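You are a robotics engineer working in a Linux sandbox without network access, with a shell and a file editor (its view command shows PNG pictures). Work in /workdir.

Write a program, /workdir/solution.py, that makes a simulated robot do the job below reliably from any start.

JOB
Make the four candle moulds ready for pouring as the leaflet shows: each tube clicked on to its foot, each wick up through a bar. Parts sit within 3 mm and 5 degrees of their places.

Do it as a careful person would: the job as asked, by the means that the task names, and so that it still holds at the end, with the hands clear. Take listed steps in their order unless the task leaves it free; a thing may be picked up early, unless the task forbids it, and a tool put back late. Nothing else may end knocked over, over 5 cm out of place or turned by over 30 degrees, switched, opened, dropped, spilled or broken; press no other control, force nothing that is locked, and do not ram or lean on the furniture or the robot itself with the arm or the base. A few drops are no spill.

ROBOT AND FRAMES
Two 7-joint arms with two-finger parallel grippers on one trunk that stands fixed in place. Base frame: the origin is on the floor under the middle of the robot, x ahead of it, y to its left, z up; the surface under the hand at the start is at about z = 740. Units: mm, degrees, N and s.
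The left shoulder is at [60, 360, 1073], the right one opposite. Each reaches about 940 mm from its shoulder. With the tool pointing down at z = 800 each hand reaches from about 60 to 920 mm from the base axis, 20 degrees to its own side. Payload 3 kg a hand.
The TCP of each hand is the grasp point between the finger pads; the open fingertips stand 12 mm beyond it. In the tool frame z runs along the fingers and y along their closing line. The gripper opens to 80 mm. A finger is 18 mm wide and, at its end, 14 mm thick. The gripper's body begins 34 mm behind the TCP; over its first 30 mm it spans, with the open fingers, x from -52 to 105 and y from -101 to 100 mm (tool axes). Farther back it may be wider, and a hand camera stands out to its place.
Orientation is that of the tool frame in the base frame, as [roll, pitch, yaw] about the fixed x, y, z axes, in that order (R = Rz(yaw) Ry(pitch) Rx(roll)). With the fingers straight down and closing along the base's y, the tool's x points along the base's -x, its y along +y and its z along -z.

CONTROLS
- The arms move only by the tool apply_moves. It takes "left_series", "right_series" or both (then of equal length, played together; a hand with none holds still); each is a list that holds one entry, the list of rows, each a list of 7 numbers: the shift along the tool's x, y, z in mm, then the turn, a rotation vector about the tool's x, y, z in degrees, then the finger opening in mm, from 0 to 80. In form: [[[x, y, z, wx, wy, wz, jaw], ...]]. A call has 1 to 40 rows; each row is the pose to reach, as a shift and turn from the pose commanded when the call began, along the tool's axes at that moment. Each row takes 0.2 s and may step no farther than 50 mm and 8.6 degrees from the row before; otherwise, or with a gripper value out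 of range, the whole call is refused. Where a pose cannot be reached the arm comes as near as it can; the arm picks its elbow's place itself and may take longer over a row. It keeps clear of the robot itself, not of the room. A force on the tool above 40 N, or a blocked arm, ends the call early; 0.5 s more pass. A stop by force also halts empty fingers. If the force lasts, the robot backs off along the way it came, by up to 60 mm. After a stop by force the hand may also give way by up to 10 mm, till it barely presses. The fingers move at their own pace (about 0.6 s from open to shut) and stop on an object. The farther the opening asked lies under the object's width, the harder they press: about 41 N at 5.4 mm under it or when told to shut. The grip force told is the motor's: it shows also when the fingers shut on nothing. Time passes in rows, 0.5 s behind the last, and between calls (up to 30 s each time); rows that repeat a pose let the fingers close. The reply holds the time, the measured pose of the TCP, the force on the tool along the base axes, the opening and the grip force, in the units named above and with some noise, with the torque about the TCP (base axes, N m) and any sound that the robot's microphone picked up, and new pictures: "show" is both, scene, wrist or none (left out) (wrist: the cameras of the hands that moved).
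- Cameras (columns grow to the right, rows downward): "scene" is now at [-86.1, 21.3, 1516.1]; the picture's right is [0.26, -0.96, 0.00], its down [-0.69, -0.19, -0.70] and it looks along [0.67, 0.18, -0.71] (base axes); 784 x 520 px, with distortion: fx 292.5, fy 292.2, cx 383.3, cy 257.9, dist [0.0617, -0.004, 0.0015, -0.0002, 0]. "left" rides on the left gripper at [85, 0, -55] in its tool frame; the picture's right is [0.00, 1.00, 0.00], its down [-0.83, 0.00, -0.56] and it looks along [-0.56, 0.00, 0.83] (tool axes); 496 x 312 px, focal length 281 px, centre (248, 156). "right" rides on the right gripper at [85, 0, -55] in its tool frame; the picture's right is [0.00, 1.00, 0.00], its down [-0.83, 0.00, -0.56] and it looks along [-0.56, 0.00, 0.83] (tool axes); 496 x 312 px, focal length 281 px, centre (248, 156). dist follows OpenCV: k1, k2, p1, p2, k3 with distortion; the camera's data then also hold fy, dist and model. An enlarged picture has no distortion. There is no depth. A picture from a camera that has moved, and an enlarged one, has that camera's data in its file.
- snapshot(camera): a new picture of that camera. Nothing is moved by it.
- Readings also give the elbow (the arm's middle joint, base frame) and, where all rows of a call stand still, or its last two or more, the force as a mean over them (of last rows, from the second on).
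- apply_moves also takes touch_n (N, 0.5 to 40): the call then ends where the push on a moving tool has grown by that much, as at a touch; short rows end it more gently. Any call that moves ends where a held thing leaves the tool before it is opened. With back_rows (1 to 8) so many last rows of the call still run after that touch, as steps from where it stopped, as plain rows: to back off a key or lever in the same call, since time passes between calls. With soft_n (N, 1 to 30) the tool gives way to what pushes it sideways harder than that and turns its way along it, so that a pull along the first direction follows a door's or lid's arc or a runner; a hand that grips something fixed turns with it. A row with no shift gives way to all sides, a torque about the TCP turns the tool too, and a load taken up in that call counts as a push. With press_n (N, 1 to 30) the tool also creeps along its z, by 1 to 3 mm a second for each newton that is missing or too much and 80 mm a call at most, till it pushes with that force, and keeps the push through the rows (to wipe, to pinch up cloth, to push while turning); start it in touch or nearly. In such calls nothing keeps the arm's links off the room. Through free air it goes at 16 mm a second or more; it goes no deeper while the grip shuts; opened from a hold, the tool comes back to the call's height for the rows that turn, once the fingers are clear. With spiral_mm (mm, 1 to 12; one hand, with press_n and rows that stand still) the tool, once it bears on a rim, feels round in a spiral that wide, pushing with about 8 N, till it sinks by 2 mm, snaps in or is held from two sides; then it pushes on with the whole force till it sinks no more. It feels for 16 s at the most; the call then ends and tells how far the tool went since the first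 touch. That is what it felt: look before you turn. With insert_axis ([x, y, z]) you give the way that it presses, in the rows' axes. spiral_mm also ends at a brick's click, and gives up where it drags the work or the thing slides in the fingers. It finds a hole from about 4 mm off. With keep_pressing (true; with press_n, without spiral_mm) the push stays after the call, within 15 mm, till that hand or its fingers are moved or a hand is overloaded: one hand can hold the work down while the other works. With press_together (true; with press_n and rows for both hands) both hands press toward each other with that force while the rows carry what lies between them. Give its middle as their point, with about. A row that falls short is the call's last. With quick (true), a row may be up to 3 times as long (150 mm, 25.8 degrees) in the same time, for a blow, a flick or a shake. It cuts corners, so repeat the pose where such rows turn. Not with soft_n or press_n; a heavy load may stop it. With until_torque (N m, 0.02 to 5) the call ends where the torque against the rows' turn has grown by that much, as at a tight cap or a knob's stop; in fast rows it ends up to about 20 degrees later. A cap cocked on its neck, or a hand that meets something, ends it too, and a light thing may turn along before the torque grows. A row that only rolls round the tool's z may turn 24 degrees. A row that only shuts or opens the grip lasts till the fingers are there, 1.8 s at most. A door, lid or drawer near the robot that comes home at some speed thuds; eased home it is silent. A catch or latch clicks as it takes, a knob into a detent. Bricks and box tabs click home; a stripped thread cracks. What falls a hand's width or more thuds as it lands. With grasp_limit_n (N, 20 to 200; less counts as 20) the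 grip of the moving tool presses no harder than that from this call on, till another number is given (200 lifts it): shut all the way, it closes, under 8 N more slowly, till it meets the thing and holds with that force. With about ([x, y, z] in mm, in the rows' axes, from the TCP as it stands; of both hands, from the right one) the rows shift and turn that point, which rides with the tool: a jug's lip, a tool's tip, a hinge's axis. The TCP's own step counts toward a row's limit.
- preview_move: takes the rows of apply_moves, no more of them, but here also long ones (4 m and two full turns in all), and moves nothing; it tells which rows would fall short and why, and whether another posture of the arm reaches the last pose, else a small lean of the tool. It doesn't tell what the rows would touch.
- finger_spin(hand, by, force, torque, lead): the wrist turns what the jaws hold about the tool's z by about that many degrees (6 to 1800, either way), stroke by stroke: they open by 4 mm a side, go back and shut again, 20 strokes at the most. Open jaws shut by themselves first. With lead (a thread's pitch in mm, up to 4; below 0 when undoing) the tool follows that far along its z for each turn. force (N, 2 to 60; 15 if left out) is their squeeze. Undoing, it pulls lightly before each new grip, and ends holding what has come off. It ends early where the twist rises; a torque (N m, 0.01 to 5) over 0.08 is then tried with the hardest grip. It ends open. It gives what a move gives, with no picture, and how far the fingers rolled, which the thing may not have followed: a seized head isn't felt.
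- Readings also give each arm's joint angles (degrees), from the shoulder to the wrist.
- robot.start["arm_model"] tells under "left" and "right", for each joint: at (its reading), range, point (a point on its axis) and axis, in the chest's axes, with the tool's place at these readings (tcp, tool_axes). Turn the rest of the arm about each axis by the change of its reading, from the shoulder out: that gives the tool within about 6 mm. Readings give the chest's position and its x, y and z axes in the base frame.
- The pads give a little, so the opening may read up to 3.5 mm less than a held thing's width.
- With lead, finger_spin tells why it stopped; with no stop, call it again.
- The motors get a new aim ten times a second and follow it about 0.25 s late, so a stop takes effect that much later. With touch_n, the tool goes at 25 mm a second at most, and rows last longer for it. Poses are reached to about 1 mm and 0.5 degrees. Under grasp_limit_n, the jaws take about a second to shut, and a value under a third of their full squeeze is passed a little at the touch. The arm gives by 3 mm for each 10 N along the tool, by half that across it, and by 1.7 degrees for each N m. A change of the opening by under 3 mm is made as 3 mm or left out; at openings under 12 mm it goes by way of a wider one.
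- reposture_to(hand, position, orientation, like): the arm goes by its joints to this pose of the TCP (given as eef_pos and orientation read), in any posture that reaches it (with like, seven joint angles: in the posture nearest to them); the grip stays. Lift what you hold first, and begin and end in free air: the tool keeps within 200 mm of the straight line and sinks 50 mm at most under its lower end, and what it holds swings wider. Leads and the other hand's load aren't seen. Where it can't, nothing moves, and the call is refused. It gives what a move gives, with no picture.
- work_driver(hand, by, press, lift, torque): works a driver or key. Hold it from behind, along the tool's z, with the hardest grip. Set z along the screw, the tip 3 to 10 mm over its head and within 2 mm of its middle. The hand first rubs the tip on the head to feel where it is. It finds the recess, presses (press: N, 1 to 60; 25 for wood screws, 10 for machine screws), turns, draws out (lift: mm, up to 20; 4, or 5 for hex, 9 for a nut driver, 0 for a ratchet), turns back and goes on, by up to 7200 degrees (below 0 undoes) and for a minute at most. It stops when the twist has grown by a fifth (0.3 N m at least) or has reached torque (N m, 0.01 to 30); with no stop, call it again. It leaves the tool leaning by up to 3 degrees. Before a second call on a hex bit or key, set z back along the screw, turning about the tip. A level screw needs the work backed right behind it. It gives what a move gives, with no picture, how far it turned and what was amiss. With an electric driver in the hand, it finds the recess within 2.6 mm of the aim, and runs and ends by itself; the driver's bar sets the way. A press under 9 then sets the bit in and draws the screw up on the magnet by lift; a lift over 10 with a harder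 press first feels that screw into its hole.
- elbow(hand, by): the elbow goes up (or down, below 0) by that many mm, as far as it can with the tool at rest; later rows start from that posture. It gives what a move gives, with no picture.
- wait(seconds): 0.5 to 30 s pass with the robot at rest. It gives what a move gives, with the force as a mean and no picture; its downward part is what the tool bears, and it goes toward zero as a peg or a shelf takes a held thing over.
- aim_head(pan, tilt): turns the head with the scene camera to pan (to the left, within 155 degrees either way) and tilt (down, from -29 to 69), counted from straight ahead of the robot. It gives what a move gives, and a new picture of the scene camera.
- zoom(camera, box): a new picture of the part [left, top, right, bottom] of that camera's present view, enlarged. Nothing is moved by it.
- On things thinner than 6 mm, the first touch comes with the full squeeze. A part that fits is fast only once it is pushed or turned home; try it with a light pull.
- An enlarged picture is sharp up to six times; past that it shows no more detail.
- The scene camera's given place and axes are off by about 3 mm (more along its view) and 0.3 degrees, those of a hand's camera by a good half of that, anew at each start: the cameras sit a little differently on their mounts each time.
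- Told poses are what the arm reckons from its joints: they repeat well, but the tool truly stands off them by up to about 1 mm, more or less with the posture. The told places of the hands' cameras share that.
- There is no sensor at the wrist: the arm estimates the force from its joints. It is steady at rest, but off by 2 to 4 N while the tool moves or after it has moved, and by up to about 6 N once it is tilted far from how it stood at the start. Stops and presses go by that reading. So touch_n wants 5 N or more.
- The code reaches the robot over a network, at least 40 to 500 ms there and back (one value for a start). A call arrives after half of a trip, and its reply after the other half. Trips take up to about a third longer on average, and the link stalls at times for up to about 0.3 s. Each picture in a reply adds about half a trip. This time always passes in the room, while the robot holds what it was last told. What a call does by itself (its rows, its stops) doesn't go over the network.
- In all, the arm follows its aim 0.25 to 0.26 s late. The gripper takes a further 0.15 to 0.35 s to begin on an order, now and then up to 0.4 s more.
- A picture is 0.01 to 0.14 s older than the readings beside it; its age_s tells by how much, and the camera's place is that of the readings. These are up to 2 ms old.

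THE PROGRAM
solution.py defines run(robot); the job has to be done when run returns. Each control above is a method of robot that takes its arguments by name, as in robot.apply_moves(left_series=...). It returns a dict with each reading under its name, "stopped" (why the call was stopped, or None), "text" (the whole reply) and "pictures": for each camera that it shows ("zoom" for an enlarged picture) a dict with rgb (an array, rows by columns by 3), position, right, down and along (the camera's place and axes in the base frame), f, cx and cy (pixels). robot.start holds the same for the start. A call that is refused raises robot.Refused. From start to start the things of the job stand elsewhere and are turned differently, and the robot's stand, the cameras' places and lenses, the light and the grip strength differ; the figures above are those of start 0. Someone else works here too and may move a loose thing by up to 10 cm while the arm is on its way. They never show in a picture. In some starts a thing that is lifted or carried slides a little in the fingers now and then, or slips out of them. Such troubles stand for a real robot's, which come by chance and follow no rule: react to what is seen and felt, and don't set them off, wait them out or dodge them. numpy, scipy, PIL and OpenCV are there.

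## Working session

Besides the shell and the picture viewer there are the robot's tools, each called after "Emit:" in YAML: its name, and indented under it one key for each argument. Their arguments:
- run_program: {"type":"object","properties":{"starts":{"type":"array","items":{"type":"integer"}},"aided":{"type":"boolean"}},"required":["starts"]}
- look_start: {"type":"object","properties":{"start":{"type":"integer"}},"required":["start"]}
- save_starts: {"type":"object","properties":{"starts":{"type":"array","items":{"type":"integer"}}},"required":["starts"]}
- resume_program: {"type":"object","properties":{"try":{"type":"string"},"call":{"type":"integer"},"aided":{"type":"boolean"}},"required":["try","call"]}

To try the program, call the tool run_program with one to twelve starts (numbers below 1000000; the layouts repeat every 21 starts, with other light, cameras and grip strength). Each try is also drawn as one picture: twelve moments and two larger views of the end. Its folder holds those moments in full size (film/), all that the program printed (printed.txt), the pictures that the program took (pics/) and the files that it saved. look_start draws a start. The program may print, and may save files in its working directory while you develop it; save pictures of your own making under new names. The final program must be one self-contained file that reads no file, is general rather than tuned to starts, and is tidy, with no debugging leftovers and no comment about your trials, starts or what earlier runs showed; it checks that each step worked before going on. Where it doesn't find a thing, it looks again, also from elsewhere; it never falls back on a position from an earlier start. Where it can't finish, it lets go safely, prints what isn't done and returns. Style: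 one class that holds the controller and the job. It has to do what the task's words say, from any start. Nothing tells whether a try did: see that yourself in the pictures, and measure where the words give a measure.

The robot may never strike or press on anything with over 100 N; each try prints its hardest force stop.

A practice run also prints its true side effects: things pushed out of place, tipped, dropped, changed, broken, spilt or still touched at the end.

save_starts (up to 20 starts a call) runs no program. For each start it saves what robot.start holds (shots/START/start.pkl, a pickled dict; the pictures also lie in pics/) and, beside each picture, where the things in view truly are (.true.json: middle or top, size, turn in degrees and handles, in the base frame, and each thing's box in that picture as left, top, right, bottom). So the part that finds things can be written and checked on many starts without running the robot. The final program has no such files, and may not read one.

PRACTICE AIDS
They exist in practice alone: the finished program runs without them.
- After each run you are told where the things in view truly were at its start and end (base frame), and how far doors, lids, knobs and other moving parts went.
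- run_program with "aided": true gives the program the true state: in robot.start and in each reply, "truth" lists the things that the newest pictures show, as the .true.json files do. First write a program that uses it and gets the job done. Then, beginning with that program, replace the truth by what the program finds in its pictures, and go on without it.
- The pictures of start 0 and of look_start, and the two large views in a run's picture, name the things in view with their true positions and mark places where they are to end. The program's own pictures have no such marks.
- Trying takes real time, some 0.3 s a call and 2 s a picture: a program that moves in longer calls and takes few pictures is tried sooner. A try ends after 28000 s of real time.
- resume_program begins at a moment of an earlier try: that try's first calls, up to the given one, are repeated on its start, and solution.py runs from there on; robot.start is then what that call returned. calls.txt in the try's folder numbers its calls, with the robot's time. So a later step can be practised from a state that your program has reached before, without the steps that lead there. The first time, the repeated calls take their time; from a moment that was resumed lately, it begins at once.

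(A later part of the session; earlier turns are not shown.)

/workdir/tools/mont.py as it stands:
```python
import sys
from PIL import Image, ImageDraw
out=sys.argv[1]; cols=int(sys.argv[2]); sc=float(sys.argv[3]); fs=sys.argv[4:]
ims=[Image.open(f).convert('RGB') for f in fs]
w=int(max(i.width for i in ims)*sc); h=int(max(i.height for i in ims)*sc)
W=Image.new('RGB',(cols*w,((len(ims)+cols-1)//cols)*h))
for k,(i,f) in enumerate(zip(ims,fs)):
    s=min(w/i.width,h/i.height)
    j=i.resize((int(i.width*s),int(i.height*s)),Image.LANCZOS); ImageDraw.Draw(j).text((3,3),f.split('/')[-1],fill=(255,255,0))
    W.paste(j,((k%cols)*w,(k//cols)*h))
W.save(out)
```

```bash
cd /workdir && cat src/c_vision.py
```

```text
# ---------------------------------------------------------------------------- pictures

SHOULDERS = {"left": np.array([60.0, 360, 1073]), "right": np.array([60.0, -360, 1073])}
TABLE_FRONT = 280
GAMMA = 1.7  # power that turns the grey values of a picture into light
BORDER = 70  # cells by which a shape may be slid across a picture


def make_view(picture, correction=np.eye(4), fingers=()):
    """A picture with its camera; its covers are the (shape, pose) pairs that may hide things."""
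    camera = shift(picture["position"])
    axes = np.column_stack([picture["right"], picture["down"], picture["along"]])
    camera[:3, :3] = Rotation.from_matrix(axes).as_matrix()
    logs = np.log(cv2.GaussianBlur(picture["rgb"].astype(np.float32), (0, 0), 0.8) + 30)
    tones = cv2.transform(logs, np.array([[0.33, 0.34, 0.33], [1.2, -1.2, 0], [0, 0.7, -0.7]]))
    grain = length(tones[::4, 2::4][:, :tones.shape[1] // 4]
                   - tones[::4, ::4][:, :tones.shape[1] // 4]) / 2
    return Record(camera=camera @ correction, f=picture["f"], tones=tones, maps={},
                  centre=np.array([picture["cx"], picture["cy"]]),
                  fingers=list(fingers), covers=list(fingers),
                  size=np.array(tones.shape[1::-1]), taken=np.zeros(tones.shape[:2], np.uint8),
                  faint=max(0.012, 1.6 * np.median(grain[grain > 0])))


def stitch(tiles):
    """One picture out of enlargements taken from the same place."""
    f = np.mean([t["f"] for t in tiles])
    spans = [(np.array([(0, 0), t["rgb"].shape[1::-1]]) - (t["cx"], t["cy"])) / t["f"] * f
             for t in tiles]
    low = np.min(spans, (0, 1))
    size = tuple((np.max(spans, (0, 1)) - low).astype(int))
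    rgb, total = np.zeros((*size[::-1], 3), np.uint8), np.zeros(size[::-1], np.float32)
    for tile, span in zip(tiles, spans):
        warp = np.column_stack([np.eye(2) * f / tile["f"], span[0] - low])
        inward = [np.minimum(np.arange(n) - a, b - np.arange(n))
                  for n, a, b in zip(size, *(span - low))]
        across, down = (np.exp(np.clip(d, -30, 20) / 4 + 5).astype(np.float32) for d in inward)
        weight = np.outer(down, across)
        laid = cv2.warpAffine(tile["rgb"], warp, size, borderMode=cv2.BORDER_REPLICATE)
        rgb = cv2.blendLinear(rgb, laid, total, weight)
        total += weight
    return dict(tiles[0], rgb=rgb, f=f, cx=-low[0], cy=-low[1])


def project(view, points):
    local = (points - view.camera[:3, 3]) @ view.camera[:3, :3]
    return view.centre + view.f * local[..., :2] / np.maximum(local[..., 2:], 1.0)


def on_level(view, pixel, z):
    """Where the line of sight through a pixel meets the height z."""
    ray = view.camera[:3, :3] @ [*(pixel - view.centre) / view.f, 1]
    return view.camera[:3, 3] + ray * (z - view.camera[2, 3]) / ray[2]


def pixels_per_mm(view, point):
    return view.f / max((point - view.camera[:3, 3]) @ view.camera[:3, 2], 60.0)


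def tones_at(view, pixels):
    pixels = pixels.astype(np.float32)
    return cv2.remap(view.tones, pixels[..., 0], pixels[..., 1], cv2.INTER_LINEAR,
                     borderMode=cv2.BORDER_REPLICATE)


def hidden(points, eye, covers, margin=0.8):
    """Which of the points lie behind one of the covers, or nearly so, seen from the eye."""
    result = np.zeros(len(points), bool)
    sights = unit(points - eye)
    for shape, pose in covers:
        middle = pose[:3, 3] - eye
        near = np.flatnonzero(middle @ middle - (sights @ middle) ** 2 < shape.radius ** 2)
        if not len(near):
            continue
        starts = (points[near] - pose[:3, 3]) @ pose[:3, :3]
        rays = -middle @ pose[:3, :3] - starts
        for hull in shape.hulls:
            rate = rays @ hull[:, :3].T + 1e-9
            meet = (hull[:, 3] + margin - starts @ hull[:, :3].T) / rate
            enter = np.where(rate < 0, meet, 0).max(1, initial=0)
            leave = np.where(rate > 0, meet, 1).min(1, initial=1)
            blocked = enter < leave
            if shape.kind == "tube":
                blocked &= ~in_bore(shape, [starts + k[:, None] * rays for k in (enter, leave)], 3)
            result[near] |= blocked
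    return result


def in_bore(tube, ends, wall):
    """Which lines, given by their two ends, keep that far inside the sides of a tube."""
    sides = tube.hulls[0][:-2]
    return np.all(np.array(ends) @ sides[:, :3].T < sides[:, 3] - wall, (0, 2))


def seen_edges(shape, pose, view, covers=None):
    """The shape's edge points that show: places, pixels, picture normals and their share."""
    if shape.kind == "group":
        members = [(member, pose @ place) for member, place in shape.members]
        *found, shares = zip(*(seen_edges(*member, view, view.covers + members[:i] + members[i + 1:])
                               for i, member in enumerate(members)))
        return *map(np.vstack, found), max(shares)
    eye = view.camera[:3, 3]
    edges = shape.edges
    to_eye = (eye - pose[:3, 3]) @ pose[:3, :3] - edges[:, :3]
    first, second = (np.einsum("ij,ij->i", to_eye, edges[:, i:i + 3]) > 0 for i in (6, 9))
    if shape.kind == "tube":  # its far mouth may show through the near one
        exits = edges[:, :3] - to_eye * 2 * edges[:, 2:3] / (to_eye[:, 2:] + 1e-9)
        first |= in_bore(shape, (exits, edges[:, :3]), 1.8)
    edges = edges[np.where(edges[:, 12] > 0, first != second, first | second)]
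    points = carry(pose, edges[:, :3])
    pixels = project(view, points)
    along = project(view, carry(pose, edges[:, :3] + edges[:, 3:6])) - pixels
    keep = length(along) > 0.25 * pixels_per_mm(view, pose[:3, 3])
    if len(shape.hulls) > 1:
        keep &= ~hidden(points, eye, [(shape, pose)], -0.3)
    facing = max(keep.sum(), 1)
    keep &= np.all((pixels > 3) & (pixels < view.size - 4), 1)
    keep[keep] = ~hidden(points[keep], eye, view.covers if covers is None else covers)
    return points[keep], pixels[keep], unit(along[keep]) @ [[0, 1], [-1, 0]], keep.sum() / facing


def edge_peaks(view, pixels, normals, reach):
    """Offsets and strengths (0 to 1) of the picture's edges across each edge point."""
    steps = np.arange(-reach - 2, reach + 3)
    line = pixels[:, None] + steps[:, None] * normals[:, None]
    side = 1.5 * (normals @ [[0, 1], [-1, 0]])[:, None]
    before, middle, after = (tones_at(view, line + k * side) for k in (-1, 0, 1))
    profile = (before + middle + after) / 3
    slope = length(profile[:, 2:] - profile[:, :-2]) / 2
    plain = slope * np.exp(GAMMA * (profile[:, 1:-1, 0] - 5))  # undoes the logarithm
    left, peak, right = plain[:, :-2], plain[:, 1:-1], plain[:, 2:]
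    clean = np.maximum(slope[:, 1:-1] - length(after - before)[:, 2:-2] / 2, 0) ** 2
    strength = clean / (clean + view.faint ** 2) * ((peak >= left) & (peak > right))
    fine = (right - left) / np.maximum(2 * (2 * peak - left - right), 1e-6)
    return steps[2:-2] + np.clip(fine, -0.5, 0.5), strength


def directions(normals):
    """Sorts picture normals into twelve directions."""
    return np.round(np.arctan2(normals[:, 1], normals[:, 0]) * 12 / np.pi).astype(int) % 12


def balance(normals):
    """Weights that sum to one and keep edges of one direction from outvoting the rest."""
    index = directions(normals)
    count = np.bincount(index, minlength=12) / len(index)
    weights = (count[index] + 0.6 * (count[index - 1] + count[index - 11]) + 0.03) ** -0.6
    return weights / weights.sum()


def account_for(shape, pose, view):
    """Notes that the thing hides what is behind it, and that its edges are no other's."""
    for pixel in seen_edges(shape, pose, view)[1]:
        radius = int(np.clip(shape.radius / 35, 2, 8) * pixels_per_mm(view, pose[:3, 3]) + 0.5)
        cv2.circle(view.taken, tuple(pixel.round().astype(int).tolist()), radius, 1, -1)
    if shape.kind != "board":
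        view.covers.append((shape, pose))


def support(shape, pose, views, enough=0.6):
    """How well the views bear the shape's edges out (0 to 1), if enough of them show."""
    scores, shares = [0.0], [1e-6]
    for view in views:
        points, pixels, normals, share = seen_edges(shape, pose, view)
        if len(points) > 10:
            slack = max(0.9, 0.33 * pixels_per_mm(view, points.mean(0)))
            offset, strength = edge_peaks(view, pixels, normals, int(2 * slack) + 1)
            borne = (strength * np.exp(-0.5 * (offset / slack) ** 2)).max(1)
            taken = view.taken[pixels[:, 1].astype(int), pixels[:, 0].astype(int)] > 0
            scores.append(np.where(taken, np.minimum(borne, 0.4), borne) @ balance(normals))
            shares.append(share)
    return np.average(scores, weights=shares) * min(1, sum(shares) / enough) ** 0.5


def fit(shape, pose, views, doubt, expected=None, slacks=(1.5, 0.8, 0.4, 0.2), enough=0.6):
    """Draws the pose on to the edges of the views; returns its support and the pose.

    doubt: how far the pose may lie from the expected one, in mm and degrees about x, y, z.
    """
    expected = pose if expected is None else expected
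    stiffness = np.diag(1 / np.square(np.asarray(doubt, float)))
    for slack in slacks:
        sets = []
        for view in views:
            points, pixels, normals, _ = seen_edges(shape, pose, view)
            if len(points) < 6:
                continue
            arms = np.radians(points - pose[:3, 3])
            motions = [X, Y, Z, np.cross(X, arms), np.cross(Y, arms), np.cross(Z, arms)]
            rates = np.column_stack([np.sum((project(view, points + m) - pixels) * normals, 1)
                                     for m in motions])
            sigma = max(0.7, slack * pixels_per_mm(view, points.mean(0)))
            sets.append((rates, sigma, *edge_peaks(view, pixels, normals, int(3 * sigma) + 2)))
        drift = np.r_[pose[:3, 3] - expected[:3, 3], rotation_vector(pose @ inv(expected))]
        step = np.zeros(6)
        for _ in range(6):
            matrix, pull = stiffness.copy(), -stiffness @ drift
            for rates, sigma, offset, strength in sets:
                weight = strength * np.exp(-0.5 * ((offset - (rates @ step)[:, None]) / sigma) ** 2)
                weight /= (weight.sum(1, keepdims=True) + 0.3) * 2 * sigma ** 2
                weight *= min(1, 40 / len(rates))  # neighbouring points err alike
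                matrix += rates.T @ (rates * weight.sum(1, keepdims=True))
                pull += rates.T @ (weight * offset).sum(1)
            step = np.linalg.solve(matrix, pull)
        if shape.sides == ROUND:
            step[3:] -= pose[:3, 2] * (pose[:3, 2] @ step[3:])
        pose = shift(step[:3]) @ turned(pose, step[3:])
    return support(shape, pose, views, enough), pose


def edge_maps(view, cell):
    """How strongly an edge of each of twelve directions shows in cells of that many pixels."""
    if cell not in view.maps:
        dx, dy = (cv2.Sobel(view.tones, cv2.CV_32F, *order, scale=1 / 8)
                  for order in ((1, 0), (0, 1)))
        xx, xy, yy = (np.einsum("ijk,ijk->ij", a, b) for a, b in ((dx, dx), (dx, dy), (dy, dy)))
        power = np.hypot(xx - yy, 2 * xy)
        strength = power / (power + np.float32(1.5 * view.faint) ** 2)
        heading = np.arctan2(2 * xy, xx - yy)
        layers = []
        for k in range(12):
            layer = strength * np.clip(3.5 * np.cos(heading - k * np.pi / 6) - 2.4, 0, 1)
            layer = cv2.dilate(layer, np.ones((cell | 1, cell | 1), np.uint8))
            layers.append(cv2.GaussianBlur(layer, (0, 0), 0.4 * cell)[::cell, ::cell].copy())
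        layers = np.array(layers) - 0.5 * np.mean(layers, 0)
        view.maps[cell] = np.pad(layers, ((0, 0), (BORDER, BORDER + 1), (BORDER, BORDER + 1)))
    return view.maps[cell]


def best_first(pairs):
    return sorted(pairs, key=lambda pair: -pair[0])


def slide(shape, poses, view, reach, grain=1.5, peaks=1, covers=None):
    """Slides each pose across the view by up to `reach` mm; (score, pose) pairs, best first."""
    scale = pixels_per_mm(view, np.mean([pose[:3, 3] for pose in poses], 0))
    cell = min((2, 3, 4, 6, 9, 14), key=lambda size: abs(size - grain * scale))
    span = min(int(reach * scale / cell) + 1, BORDER)
    maps = edge_maps(view, cell)[:, BORDER - span:, BORDER - span:]
    windows = np.lib.stride_tricks.sliding_window_view(maps, (2 * span + 1,) * 2, (1, 2))
    found = []
    for pose in poses:
        _, pixels, normals, share = seen_edges(shape, pose, view, covers)
        if len(pixels) < 12:
            continue
        pixels, normals = (a[::len(a) // 130 + 1] for a in (pixels, normals))
        column, row = np.round(pixels / cell).astype(int).T
        weights = np.float32(balance(normals) * min(1, share / 0.6) ** 0.5)
        scores = np.tensordot(weights, windows[directions(normals), row, column], 1)
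        for _ in range(peaks):
            down, right = np.unravel_index(scores.argmax(), scores.shape)
            step = view.camera[:3, :2] @ (right - span, down - span) * cell
            found.append((scores.max(), shift(step / pixels_per_mm(view, pose[:3, 3])) @ pose))
            cv2.circle(scores, (int(right), int(down)), 8, -1.0, -1)
    return best_first(found)


def track(shape, pose, view, reach, doubt):
    """Finds a thing again near its pose, however little of it shows; support and pose."""
    starts = [pose] + [start for _, start in slide(shape, [pose], view, reach)]
    return best_first(fit(shape, start, [view], doubt, pose if reach < 20 else start,
                          (3, 1.5, 0.8, 0.4, 0.2)[2 * (reach < 20):], 0.05) for start in starts)[0]


def level(shape, pose):
    """The pose without its tilt, if it nearly stands or lies flat."""
    up = pose[:3, 2]
    if abs(up[2]) > np.cos(np.radians(5.5)):
        return turned(pose, swing(up, Z * np.sign(up[2])))
    if abs(up[2]) < np.sin(np.radians(2.5)) and shape.kind != "wick":
        return turned(pose, swing(up, up * (1, 1, 0)))
    return pose


def settle(shape, pose, views, floors):
    """The fine fit of a loose thing, set on one of the floors if it can be; support and pose."""
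    slacks = 0.8, 0.4, 0.3
    score, pose = fit(shape, pose, views, (4, 4, 4, 6, 6, 6), slacks=slacks)
    sight = unit(pose[:3, 3] - views[-1].camera[:3, 3])
    for stance, tilt in ((level(shape, pose), 0.01), (pose, 3)):
        fits = best_first(fit(shape, shift(sight * gap / max(-sight[2], 0.3)) @ stance, views,
                              (4, 4, 0.02, tilt, tilt, 6), slacks=slacks)
                          for gap in bottom(shape, stance) - floors if abs(gap) < 7)
        if fits and fits[0][0] > min(score - 0.15, 0.55):
            return fits[0]
    return score, pose


def identify(shape, pose, view, floors):
    """Finds a loose thing in a close view, given its rough pose; support and pose."""
    up = pose[:3, 2]
    flat = turned(pose, swing(up, Z * np.sign(up[2]))) if abs(up[2]) > 0.6 else pose
    plain = [turned(flat, Z * a) for a in range(-27, 28, 9)]
    tilted = [pose] + [turned(flat, twist) for twist in ring(6, 11, 0)]
    if shape.kind == "bar":
        tilted += [flat @ turn(X * a) for a in (-40, -25, 25, 40, 90)]
    best = 0.0, pose
    for reach, stances in product((30, 6), (plain, tilted)):
        pixel = project(view, best[1][:3, 3])
        guesses = [shift(on_level(view, pixel, floor + stance[2, 3] - bottom(shape, stance))
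                         - stance[:3, 3]) @ stance for stance in stances for floor in floors]
        for (_, start), slacks in product(slide(shape, guesses, view, reach, 1.2)[:3],
                                          ((2.5, 1.5, 0.8, 0.4), (1, 0.7, 0.4))):
            score, found = fit(shape, start, [view], (6, 6, 2, 10, 10, 10), slacks=slacks)
            score -= 0.04 * max(min(abs(bottom(shape, found) - floors)) - 3, 0)
            if score > best[0] and looks_right(shape, found, view):
                best = score, found
    return settle(shape, best[1], [view], floors) if best[0] else best


def in_hand(shape, held, tool, view):
    """Finds a thing between the pads, where it may have slid; its support and pose in the tool."""
    def merit(score, pose):
        shown, before = (len(seen_edges(shape, at, view)[0]) + 1 for at in (pose, held))
        return score * min(1, shown / before) ** 0.7 - sum(apart(pose, held)) / 300

    back, sink = inv(tool), tool[2, :3] * (-1, 0, -1)
    view = Record(**{**vars(view), "camera": back @ view.camera,
                     "covers": [(cover, back @ pose) for cover, pose in view.covers]})
    still = fit(shape, held, [view], (0.25, 0.25, 0.25, 0.3, 0.7, 0.3), enough=0.15)
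    ways = range(0, SLIDES[shape.kind] + 1, 5)
    slid = max((fit(shape, shift(way * sink) @ turn(Y * a) @ held, [view], (3, 0.5, 3, 1, 6, 1),
                    slacks=(3, 1.5, 0.8, 0.4, 0.2), enough=0.15)
                for way in ways for a in (-8, 0, 8)), key=lambda found: merit(*found))
    return slid if merit(*slid) > still[0] + 0.05 else still


def looks_right(shape, pose, view):
    """Whether the colours inside the outline suit this kind of thing."""
    points = carry(pose, 0.75 * shape.cloud[::len(shape.cloud) // 80 + 1])
    pixels = project(view, points[~hidden(points, view.camera[:3, 3], view.covers)])
    pixels = pixels[np.all((pixels > 0) & (pixels < view.size), 1)]
    if len(pixels) < 0.2 * len(points):
        return False
    light, red, _ = tones_at(view, pixels[None])[0].T
    teal = np.mean(red < -0.25)
    if shape is LEAFLET:
        return 0.05 < np.mean(light < np.quantile(light, 0.7) - 0.4) < 0.5
    if shape.kind != "bar":
        return teal > 0.6 if shape.kind == "foot" else teal < 0.5 or shape.kind == "wick"
    around = project(view, carry(pose, ring(ROUND, 22, 0, stretch=24)))
    light_around, red_around, _ = tones_at(view, around[None])[0].T
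    middle, eye = pose[:3, 3], view.camera[:3, 3]
    if pixels_per_mm(view, middle) > 1.4 and abs(unit(eye - middle) @ pose[:3, 2]) > 0.6:
        spot = carry(pose, list(product(np.arange(-4, 4.1, 1.3), np.arange(-4, 4.1, 1.3), [0])))
        hole = tones_at(view, project(view, spot)[None])[0, :, 0]
        if np.median(light) - hole.min() < 0.3 and not hidden(spot, eye, view.covers).any():
            return False
    return (np.quantile(light, 0.7) < np.quantile(light_around, 0.7)
            and np.median(red) > np.quantile(red_around, 0.35) + 0.04)


def overlap(shape, pose, other_shape, other_pose):
    """Whether two things would lie well inside each other."""
    if length(pose[:3, 3] - other_pose[:3, 3]) > shape.radius + other_shape.radius:
        return False
    for a, b, relative in ((shape, other_shape, inv(other_pose) @ pose),
                           (other_shape, shape, inv(pose) @ other_pose)):
        points = carry(relative, 0.8 * a.cloud[::len(a.cloud) // 200 + 1])
        inside = np.any([(points @ h[:, :3].T < h[:, 3] + 2).all(1) for h in b.hulls], 0)
        if inside.mean() > 0.2:
            return True
    return False


def stands_out(shape, spot, view, reach):
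    """Whether anything shows near the spot that could be such a thing."""
    pixel, half = project(view, spot), (reach + 10) * pixels_per_mm(view, spot)
    (left, top), (right, bottom) = np.clip([pixel - half, pixel + half], 0, None).astype(int)
    patch = view.tones[top:bottom:2, left:right:2]
    if shape.kind == "foot":
        return np.sum(patch[..., 1] < -0.25) > 60
    sharp = np.abs(patch[1:, 1:, 0] - patch[:-1, :-1, 0]) > 0.12
    return np.sum(sharp & (view.taken[top:bottom:2, left:right:2][1:, 1:] == 0)) > 15


def sweep(shape, rests, view, floor, keep):
    """Seeks a resting shape all over the view; (support, pose) pairs, best first.

    floor tells the height of the surface at a place.
    """
    large = shape.radius > 100
    reach, grain = (110 if shape is BASE or shape is BOARD else 55), (5 if large else 2)
    spots = [spot for spot in spots_in(view, floor(np.zeros(3)) + rests[0][0][2, 3], reach / 0.55)
             if stands_out(shape, spot, view, reach + large * shape.radius)]
    found = []
    for (resting, period), spot in product(rests, spots):
        arm = length(carry(resting, shape.corners)[:, :2]).max()
        count = int(np.ceil(np.radians(period) * arm / grain / 2.2))
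        ground = floor(spot)
        place = shift(*on_level(view, project(view, spot), ground + resting[2, 3])[:2], ground)
        poses = [place @ turn(Z * period * (k / count - 0.5)) @ resting for k in range(count)]
        for score, pose in slide(shape, poses, view, reach, grain, 3, [])[:3]:
            for _ in range(2):
                height = floor(pose[:3, 3]) + resting[2, 3]
                pose[:3, 3] = on_level(view, project(view, pose[:3, 3]), height)
            found.append((score, pose))
    chosen = []
    for _, pose in best_first(found):
        if len(chosen) < keep and in_workspace(pose[:3, 3], shape.radius) and not any(
                length(pose[:3, 3] - other[:3, 3]) < 6 and angle(pose[:3, 2], other[:3, 2]) < 20
                and (angle(pose[:3, 0], other[:3, 0]) < 20 or not large) for other in chosen
        ) and looks_right(shape, pose, view):
            chosen.append(pose)
    doubt = (20, 20, 1, 0.3, 0.3, 5) if large else (8, 8, 1.5, 5, 5, 6)
    if large:  # their outlines have look-alikes close by, such as a printed frame
        rough = [fit(shape, pose, [view], doubt, slacks=(8, 4, 2))[1] for pose in chosen]
        chosen = rough + [shift(way) @ pose for pose in rough for way in ring(8, 8, 0)]
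    return best_first(fit(shape, pose, [view], doubt, slacks=(2.5, 1.5, 0.8, 0.5))
                      for pose in chosen)


def in_workspace(point, margin):
    return point[0] > TABLE_FRONT and min(
        length(point[:2] - shoulder[:2]) for shoulder in SHOULDERS.values()) < 920 + margin


def spots_in(view, level, step):
    """Places at that height whose surroundings together fill the view."""
    spots, row = [], 0.0
    while row < view.size[1]:
        pitch = step * pixels_per_mm(view, on_level(view, (view.size[0] / 2, row), level))
        pitch = np.clip(pitch, 20, view.size[1] / 2)
        spots += [on_level(view, (column, row + pitch / 2), level)
                  for column in np.arange(pitch / 2, view.size[0], pitch)]
        row += pitch
    return [spot for spot in spots if in_workspace(spot, step)]
```

```bash
cd /workdir && ls runs | tail -5; L=runs/021_start38/log.txt; grep -n "DROP foot" $L; awk '/DROP foot/{f=1} f{print; n++} n>14{exit}' $L | cut -c1-200
```

```text
020_start19
021_start24
021_start38
021_start40
021_start41
38:!!! DROP foot [720.3 241.4 897.4] c84
!!! DROP foot [720.3 241.4 897.4] c84
!!! c72 foot of the hexagon mould: it slipped out of the fingers
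    at c86 None []
    track group 0.70 [714.2 280.4 751.6] tilt0.0 yaw-90.0 d[-0.8  0.  -0.3] r[ 0. -0.  0.]  TRUE err[-0.8  0.4 -0.4] yaw-90 tilt0 #023
    identify foot 0.46 [718.7 241.2 769.1] tilt0.0 yaw-89.9 d[-0.5 -0.1 -0. ] r[-0.  -0.   0.1]  TRUE err[-0.3  0.2  0.1] yaw-150 tilt0 #024
    identify foot 0.46 [718.7 241.2 769.1] tilt0.0 yaw-89.9 d[-0.5 -0.1 -0. ] r[-0.  -0.   0.1]  TRUE err[-0.3  0.2  0.1] yaw-150 tilt0 #025
  stock c92 #026 
    track group 0.67 [714.9 279.9 751.8] tilt0.0 yaw-90.1 d[ 0.7 -0.5 -0.1] r[ 0.  -0.  -0.1]  TRUE err[-0.1 -0.1 -0.2] yaw-90 tilt0 #027
    identify foot 0.51 [719.4 240.8 769.3] tilt0.0 yaw-90.0 d[-0.4 -0.1  0. ] r[ 0. -0.  0.]  TRUE err[ 0.4 -0.2  0.3] yaw-150 tilt0 #028
    identify foot 0.51 [719.4 240.8 769.3] tilt0.0 yaw-90.0 d[-0.4 -0.1  0. ] r[ 0. -0.  0.]  TRUE err[ 0.4 -0.2  0.3] yaw-150 tilt0 #029
  stock c98 #030 
  stock c107 #031 
  stock c113 #032 bar[ 610 -192  752]t13
    track group 0.72 [714.1 280.2 751.7] tilt0.0 yaw-90.0 d[-0.8  0.3 -0.2] r[-0.   0.   0.1]  TRUE err[-0.9  0.2 -0.3] yaw-90 tilt0 #033
    identify foot 0.54 [718.7 241.  769.2] tilt0.0 yaw-90.0 d[-0.4 -0.1 -0. ] r[ 0. -0.  0.]  TRUE err[-0.3  0.   0.2] yaw-150 tilt0 #034
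```

```bash
cd /workdir && cat src/b_parts.py; python tools/mont.py /tmp/m.png 2 0.8 runs/021_start38/o/028.jpg runs/021_start38/o/030.jpg
```

```text
# ---------------------------------------------------------------------------- the set

# name: sides, half width of the foot, place of the socket along the base, height of the tube
MOULDS = {"wide": (ROUND, 28, 123, 62), "hexagon": (6, 25, 39, 72),
          "square": (4, 22, -43, 82), "slim": (ROUND, 19, -123, 96)}
SOCKET_Y = 5.0       # the row of sockets lies off the base's middle line
SOCKET_FLOOR = 4.0   # over the base's middle
SHOULDER = 17.5      # where the tube rests, over the foot's bottom
RECESS_FLOOR = 22.0  # where the wick's tab rests, over the foot's bottom
SLIDES = {"foot": 5, "wick": 20, "tube": 15, "bar": 5}  # how far a part may sink in the fingers
LEANS = range(-170, 181, 10)
FAR_LEANS = range(-50, -20, 5)  # for things at the end of the reach
FLIP = turn(X * 180)
HAND_CAMERA = np.array([85.0, 0, -55])  # in the tool's axes


def spins(sides):
    """The turns about z that leave an outline as it is."""
    return [turn(Z * a) for a in np.arange(0, 360, 15 if sides == ROUND else 360 / sides)]


def rest(shape, tilt, period):
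    """A way to lie on the level z = 0, and the turn after which that looks the same."""
    pose = turn(tilt)
    return shift(0, 0, -bottom(shape, pose)) @ pose, period


def grip(point, lean, width, cost=0.0, across=0, skew=0):
    """The tool in a part's frame: pads on the point, leaning about their closing line.

    across turns that line about the part's z; skew about its x, which only does for lying parts.
    """
    tool = turn(Z * across) @ shift(point) @ turn(X * skew) @ turn(Y * lean) @ FLIP
    span = width + abs(skew) * 0.7
    return Record(tool=tool @ shift(0, 0, -3), cost=cost, skew=skew, width=width,
                  least=max(width - 4.5, 0.4), most=span + 2.5,
                  ajar=min(max(span + 6, 15), 80), wide=min(span + 12, 80))


def fingertip(lean, side):
    """The open hand with the tip of one finger on the origin, and the other a little higher."""
    tool = turn(X * 8 * side) @ turn(Y * lean) @ FLIP
    tips = carry(tool, list(product((-8, 8), (-52, -42, 42, 52), [12])))
    lowest = tips[tips[:, 2] < tips[:, 2].min() + 3]
    return Record(tool=shift(-lowest.mean(0)) @ tool, cost=0, skew=0, width=80, wide=80, ajar=80)


def pad_reach(lean):
    """How far a leaning pad reaches below its middle."""
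    return 3 + 6 * (abs(np.sin(np.radians(lean))) + abs(np.cos(np.radians(lean))))


def foot_shape(sides, radius):
    shoulder = SHOULDER - 13.5
    spigot = prism(sides, radius - 3.2, shoulder, 11.6) + [ring(sides, radius - 4.8, 13.5)]
    shape = make_shape("foot", sides, [prism(sides, radius, -13.5, shoulder), spigot],
                       [(ring(ROUND, 12.1, 13.5), Z)])
    shape.twins = spins(sides)
    shape.rests = [rest(shape, X * 0, 360 / sides)]
    shape.odd_rests = [rest(shape, X * 90, 360), rest(shape, X * 180, 360 / sides),
                       rest(shape, X * 25, 360)]
    shape.grips = [grip(Z * (pad_reach(a) - 3.8), a, 2 * radius) for a in LEANS if abs(a) <= 50]
    shape.grips += [grip(Z * -5, a, 2 * radius, 1.5) for a in LEANS if a % 20 == 0]
    shape.grips += [grip((-short, 0, pad_reach(a) - 8), a, 2 * radius, short / 3)
                    for short in (6, 11, 18)[:2 + (sides == 4)] for a in FAR_LEANS]
    if sides != ROUND:
        shape.grips += [grip((-6, 0, pad_reach(a) - 8), a, 2 * radius / np.cos(np.pi / sides), 5,
                             180 / sides) for a in FAR_LEANS]
    return shape


def tube_shape(sides, radius, height):
    top = height / 2
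    mouths = [(ring(sides, radius - 2.22, s * top), s * Z) for s in (1, -1)]
    shape = make_shape("tube", sides, [prism(sides, radius, -top, top)], mouths)
    shape.twins = spins(sides) + [FLIP @ spin for spin in spins(sides)]
    shape.rests = [rest(shape, X * 0, 360 / sides)]
    shape.odd_rests = [rest(shape, X * 90, 180)]
    shape.grips = [grip(Z * (top - depth), a, 2 * radius, cost)
                   for depth, cost in ((18, 0), (9, 0.4), (1, 1.2)) for a in LEANS if abs(a) <= 70]
    shape.grips += [grip((5 * np.sign(a), 0, top - 8), a, 2 * radius, 2)
                    for a in LEANS if 40 <= abs(a) <= 70]
    shape.grips += [grip((3, 0, top - 14), a, 2 * radius, 6, skew=skew)
                    for a in (45, 55) for skew in (-30, 30)]
    if sides == 6:  # by two edges, since in the row no flat leaves room for the hand
        shape.grips += [grip(Z * (top - 8), a, 2.31 * radius, 1, 30) for a in (-48, -38, 38, 48)]
    return shape


def wick_shape():
    collar = [ring(ROUND, 3.05, -53.6), ring(ROUND, 2.5, -47.5)]
    rod = prism(ROUND, 1.6, -47.5, 53) + [ring(ROUND, 0.8, 55)]
    shape = make_shape("wick", ROUND, [prism(ROUND, 10.1, -55, -53.6), collar, rod], spacing=1.5)
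    shape.twins = spins(ROUND)
    shape.rests = [rest(shape, X * 0, 9)]
    shape.odd_rests = [rest(shape, X * 94.5, 360)]
    shape.grips = [grip(Z * 32, a, 3.2) for a in LEANS if abs(a) <= 50]
    shape.grips += [grip((6 * np.sign(a), 0, -15), a, 3.2, 1.5)
                    for a in LEANS if 50 <= abs(a) <= 70]
    return shape


def bar_shape():
    hole = [(ring(ROUND, 2.15, 1.6 * side), side * Z) for side in (1, -1)]
    shape = make_shape("bar", 4, [block(73.6, 17.65, 9.9)], hole, spacing=2)
    shape.twins = spins(2) + [FLIP @ spin for spin in spins(2)]
    shape.rests = [rest(shape, X * 0, 180)]
    shape.odd_rests = [rest(shape, X * 90, 180), rest(shape, X * 32, 360)]
    shape.grips = [grip((x, 0, pad_reach(a) - 3.2), a, 18, abs(x) / 40)
                   for x in (0, -14, 14, -27, 27) for a in LEANS if abs(a) <= 50]
    shape.grips += [grip(Z * (pad_reach(a) - depth), a, width, cost, across)
                    for depth, width, cost, across in ((0.5, 18, 2, 0), (3.2, 74, 3, 90),
                                                       (0.5, 74, 5, 90))
                    for a in LEANS if abs(a) <= 60]
    for hold in shape.grips:  # seen end on, a bar doesn't show how it sits in the fingers
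        eye = carry(hold.tool, HAND_CAMERA)
        hold.cost += max(abs(np.degrees(np.arctan2(eye[0], length(eye[1:])))) - 30, 0) ** 2 / 250
    return shape


def make_seats():
    """The parts' places on the base, in the order of the leaflet.

    entry: the height from which a part has to come straight down; lead: the height at which it
    meets the part below; play: the height under which it can't be resting on a rim.
    """
    wick, bar, moulds = wick_shape(), bar_shape(), []
    wick_top = RECESS_FLOOR + 110 - SHOULDER
    for name, (sides, radius, x, height) in MOULDS.items():
        parts = ((foot_shape(sides, radius), 13.5, 8, 8, 3),
                 (wick, RECESS_FLOOR + 55, 5, 5, 2.5),
                 (tube_shape(sides, radius - 0.78, height), SHOULDER + height / 2, wick_top, 10, 5),
                 (bar, SHOULDER + height + 5, wick_top - height, wick_top - height, 3))
        mould = []
        for shape, z, entry, lead, play in parts:
            mould.append(Record(name=f"{shape.kind} of the {name} mould", shape=shape, tries=0,
                                pose=shift(x, SOCKET_Y, SOCKET_FLOOR + z), entry=entry, lead=lead,
                                play=play, below=list(mould)))
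        moulds.append(mould)
    return [seat for step in zip(*moulds) for seat in step]


def finger_edges():
    """Edges of the open fingers that their hand's camera sees, in the tool's axes."""
    lines = np.array([[(8.8, 49.6, -4), (8.8, 49.6, 7)], [(8.8, 54.5, -4), (8.8, 54.5, 7)],
                      [(8.8, 41, 9.58), (8.8, 53, 9.58)], [(7, 48.42, -5.8), (-7, 48.42, -5.8)],
                      [(-8.5, 41, -5.8), (-8.5, 47, -5.8)]])
    edges = [edge_samples(*line * (1, side, 1), X, X, 0.5) for line in lines for side in (1, -1)]
    return Record(kind="fingers", sides=4, hulls=[], edges=np.vstack(edges))


FINGER_EDGES = finger_edges()
TOUCHES = Record(twins=spins(ROUND),
                 grips=[fingertip(*way) for way in product((-45, -35, -20, 0, 25), (1, -1))])
FINGER = make_shape("finger", 4, [block(20, 17, 46)])
BASE = make_shape("base", 4, [block(330, 100, 24)],
                  [(ring(sides, radius + 0.55, 10.7, x=x) + Y * SOCKET_Y, Z)
                   for sides, radius, x, _ in MOULDS.values()], spacing=4)
BASE.rests, BASE.twins = [rest(BASE, X * 0, 360)], spins(1)
BOARD = make_shape("board", 4, [block(290, 250, 8)], spacing=6)
BOARD.rests = [rest(BOARD, X * 0, 180)]
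RACK = make_shape("board", 4, [block(220, 36, 6)], spacing=4)  # holds the wicks, on a board
RACK.rests = [(shift(0, 0, 11), 180)]
BASE.floor, BOARD.floor, RACK.floor = 24, 8, 11  # how high things on them lie over the table
LEAFLET = make_shape("leaflet", 4, [block(300, 422, 3)], spacing=10)
LEAFLET.rests = [rest(LEAFLET, Y * -60, 80)]
```

View /tmp/m.png

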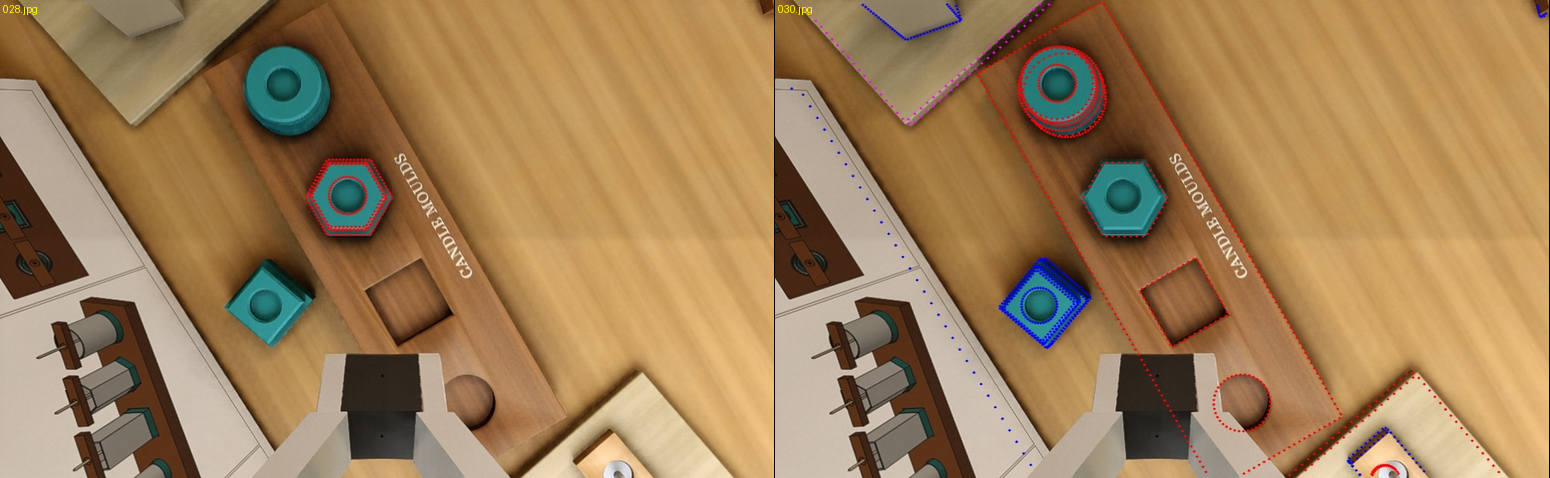

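```bash
cd /workdir && L=runs/021_start40/log.txt; awk '/== foot of the square/{f=1} f{print; n++} n>48{exit}' $L | cut -c1-210
```

```text
== foot of the square mould t471 call 304 cpu68
  plan left cost0.1 direct w44 pick [546 661 761   0   0  -3] place [719 222 777   0   0 -78] 0.4s
    identify foot 0.90 [546.  660.6 752.5] tilt0.0 yaw28.9 d[ 0.3 -0.1  0. ] r[ 0.  -0.  -0.2]  TRUE err[ 1.  -0.4 -0.5] yaw29 tilt0 #077
  plan left cost0.1 direct w44 pick [546 661 761   0   0  -3] place [719 222 777   0   0 -78] 0.4s
    settle foot 0.89 [546.  660.6 752.5] tilt0.0 yaw28.9 d[-0.1 -0.   0. ] r[ 0. -0.  0.]  TRUE err[ 1.  -0.4 -0.5] yaw29 tilt0 #078
    fit foot 0.90 [545.9 660.6 752.5] tilt0.0 yaw28.9 d[-0.1 -0.   0. ] r[-0. -0. -0.]  TRUE err[ 0.9 -0.4 -0.5] yaw29 tilt0 #079
    c312 l 13 {'touch_n': 12} at [546.3 660.9 760.4] d[ 0.4  0.3 -0.3] r[ 0.1 -0.2  0.2] F [0.5, 1.6, 0.3] gap 56.1   
    c313 l 2  at [546.2 661.  760.4] d[-0.1  0.1  0. ] r[-0.  0. -0.] F [0.6, 1.7, 0.4] gap 43.1   
!!! c304 foot of the square mould: it slipped out of the fingers
    at c315 stopped in row 4 (left hand): the held thing left the tool; the commanded pose is now the measured one []
  stock c321 #080 foot[578 612 754]t174s84(E5); wick[620 562 794]t0(E13); wick[629 511 805]t0; wick[644 448 794]t0(E15)
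  stock c327 #081 
== foot of the square mould t506 call 327 cpu72
  plan NONE [577.7 611.6 754.3] tilt174.0 yaw27.8
    identify foot 0.98 [577.4 610.3 757.9] tilt163.7 yaw26.7 d[-0.3 -1.3  3.6] r[-10.8  -0.5  -0.7]  TRUE err[ 0.4 -0.7 -1.1] yaw27 tilt164 #082
  plan NONE [577.4 610.3 757.9] tilt163.7 yaw26.7
  plan left cost18.8 RELAY w44 pick [578 611 765 -25 -38  97] place [440  -7 763  50  -5 -23] 2.6s
  plan left cost0.0 RELAY w3 pick [629 511 840   0   0   5] place [440   0 829   0   0  -2] 0.6s
    identify wick 0.72 [629.3 511.1 805. ] tilt0.0 yaw22.5 d[0.  0.5 0. ] r[ -0.  -0. -27.]  TRUE err[ 0.3 -0.9 -1. ] yaw-78 tilt0 #083
  plan left cost0.0 RELAY w3 pick [629 511 840   0   0  -7] place [440   0 829   0   0  -2] 0.6s
    settle wick 0.69 [629.1 511.  805. ] tilt0.0 yaw22.5 d[-0.2 -0.  -0. ] r[-0. -0. -0.]  TRUE err[ 0.1 -1.  -1. ] yaw-78 tilt0 #084
    fit wick 0.73 [628.9 511.  805. ] tilt0.0 yaw22.5 d[-0.2 -0.  -0. ] r[-0. -0. -0.]  TRUE err[-0.1 -1.  -1. ] yaw-78 tilt0 #085
    c337 l 13 {'touch_n': 12} at [628.9 511.  839.8] d[ 0.  -0.  -0.2] r[-0.2 -0.  -0.1] F [1.1, 1.9, 0.9] gap 15.0   
    c338 l 2  at [628.9 511.  839.8] d[0. 0. 0.] r[ 0.1  0.  -0. ] F [1.1, 2.0, 0.9] gap 2.2   
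    in_hand wick 0.71 [440.5   0.3 809.4] tilt0.8 yaw-30.1 d[-0.2 -0.1  9.7] r[ 0.3 -0.5  0. ]  TRUE err[-0.5 -0.7 -2.6] yaw-124 tilt0 #086
    c345 l 13 {'touch_n': 7} at [440.3  -0.4 837.1] d[ 0.2 -0.2  6.5] r[0.1 0.1 0.2] F [0.9, 0.8, -0.3] gap 2.4 part z792.6 stopped in row 11 (left hand): the force on the tool changed by as much as was asked; 
    height -1.4
    c346 l 2  at [440.3  -0.4 837.1] d[0. 0. 0.] r[-0.1 -0.1 -0. ] F [0.8, 0.7, -0.5] gap 15.4   
  plan NONE [577.4 610.3 757.9] tilt163.7 yaw26.7
    identify foot 0.98 [577.5 610.2 757.8] tilt163.7 yaw26.8 d[ 0.1 -0.1 -0. ] r[ 0.1 -0.1  0. ]  TRUE err[ 0.5 -0.8 -1.2] yaw27 tilt164 #087
  plan NONE [577.5 610.2 757.8] tilt163.7 yaw26.8
  plan left cost17.1 RELAY w44 pick [578 610 765  44 -12 -45] place [ 446 -160  764  -30    5 -144] 2.6s
  plan left cost0.0 RELAY w3 pick [620 562 829   0   0  -6] place [ 440 -160  829    0    0   -6] 0.7s
    identify wick 0.72 [617.9 565.7 805. ] tilt0.0 yaw58.5 d[-2.3  3.6 11. ] r[ 0. -0. -0.]  TRUE err[ 0.9 -1.3 -1. ] yaw-78 tilt0 #088
  plan left cost0.0 RELAY w3 pick [618 566 840   0   0  -7] place [ 440 -160  829    0    0   -6] 0.6s
    settle wick 0.66 [617.8 565.9 805. ] tilt0.0 yaw58.5 d[-0.1  0.2 -0. ] r[-0. -0.  0.]  TRUE err[ 0.8 -1.1 -1. ] yaw-78 tilt0 #089
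    fit wick 0.71 [617.7 566.2 805. ] tilt0.0 yaw58.5 d[-0.1  0.3 -0. ] r[-0. -0.  0.]  TRUE err[ 0.7 -0.8 -1. ] yaw-78 tilt0 #090
    c357 l 12 {'touch_n': 12} at [618.  566.  840.4] d[ 0.4 -0.2  0.4] r[-0.2 -0.1 -0.1] F [0.8, 0.8, 0.1] gap 15.4   
    c358 l 2  at [617.9 566.2 840.5] d[-0.1  0.2  0.1] r[0.5 0.  0. ] F [0.8, 1.2, 0.3] gap 2.2   
    in_hand wick 0.67 [ 440.2 -159.3  818.6] tilt0.3 yaw-15.0 d[0.  0.1 0. ] r[-0.1  0.2  0. ]  TRUE err[-0.8 -0.3 -1.4] yaw-152 tilt0 #091
    c365 l 13 {'touch_n': 7} at [ 439.7 -160.9  829.2] d[-0.2 -0.6  7.6] r[-0.2  0.1  0.1] F [1.8, 1.7, 1.6] gap 2.2 part z793.7 stopped in row 10 (left hand): the force on the tool changed by as much as was as
    height -0.3
    c366 l 2  at [ 439.7 -160.9  829.2] d[0. 0. 0.] r[-0.  0. -0.] F [1.9, 1.6, 1.2] gap 15.4   
  plan left cost18.2 RELAY w44 pick [578 610 765  44 -12 -45] place [ 406  120  764  -30    4 -164] 3.1s
    identify foot 0.89 [576.8 610.7 757.9] tilt163.8 yaw26.8 d[-0.6  0.5  0. ] r[ 0.   0.3 -0. ]  TRUE err[-0.2 -0.3 -1.1] yaw27 tilt164 #092
  plan left cost18.3 RELAY w44 pick [578 610 765  45 -12 -45] place [ 406  120  764  -30    4 -164] 3.1s
    settle foot 0.92 [576.9 610.7 757.9] tilt163.7 yaw26.7 d[ 0.   0.1 -0. ] r[-0.  -0.1 -0. ]  TRUE err[-0.1 -0.3 -1.1] yaw27 tilt164 #093
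    fit foot 0.97 [576.9 610.8 757.9] tilt163.7 yaw26.7 d[ 0.   0.1 -0. ] r[-0. -0.  0.]  TRUE err[-0.1 -0.2 -1.1] yaw27 tilt164 #094
    c375 l 13 {'touch_n': 12} at [577.2 610.4 764.7] d[-0.5  0.  -0.1] r[-0.   0.2  0. ] F [3.6, -0.1, 1.2] gap 55.2   
```

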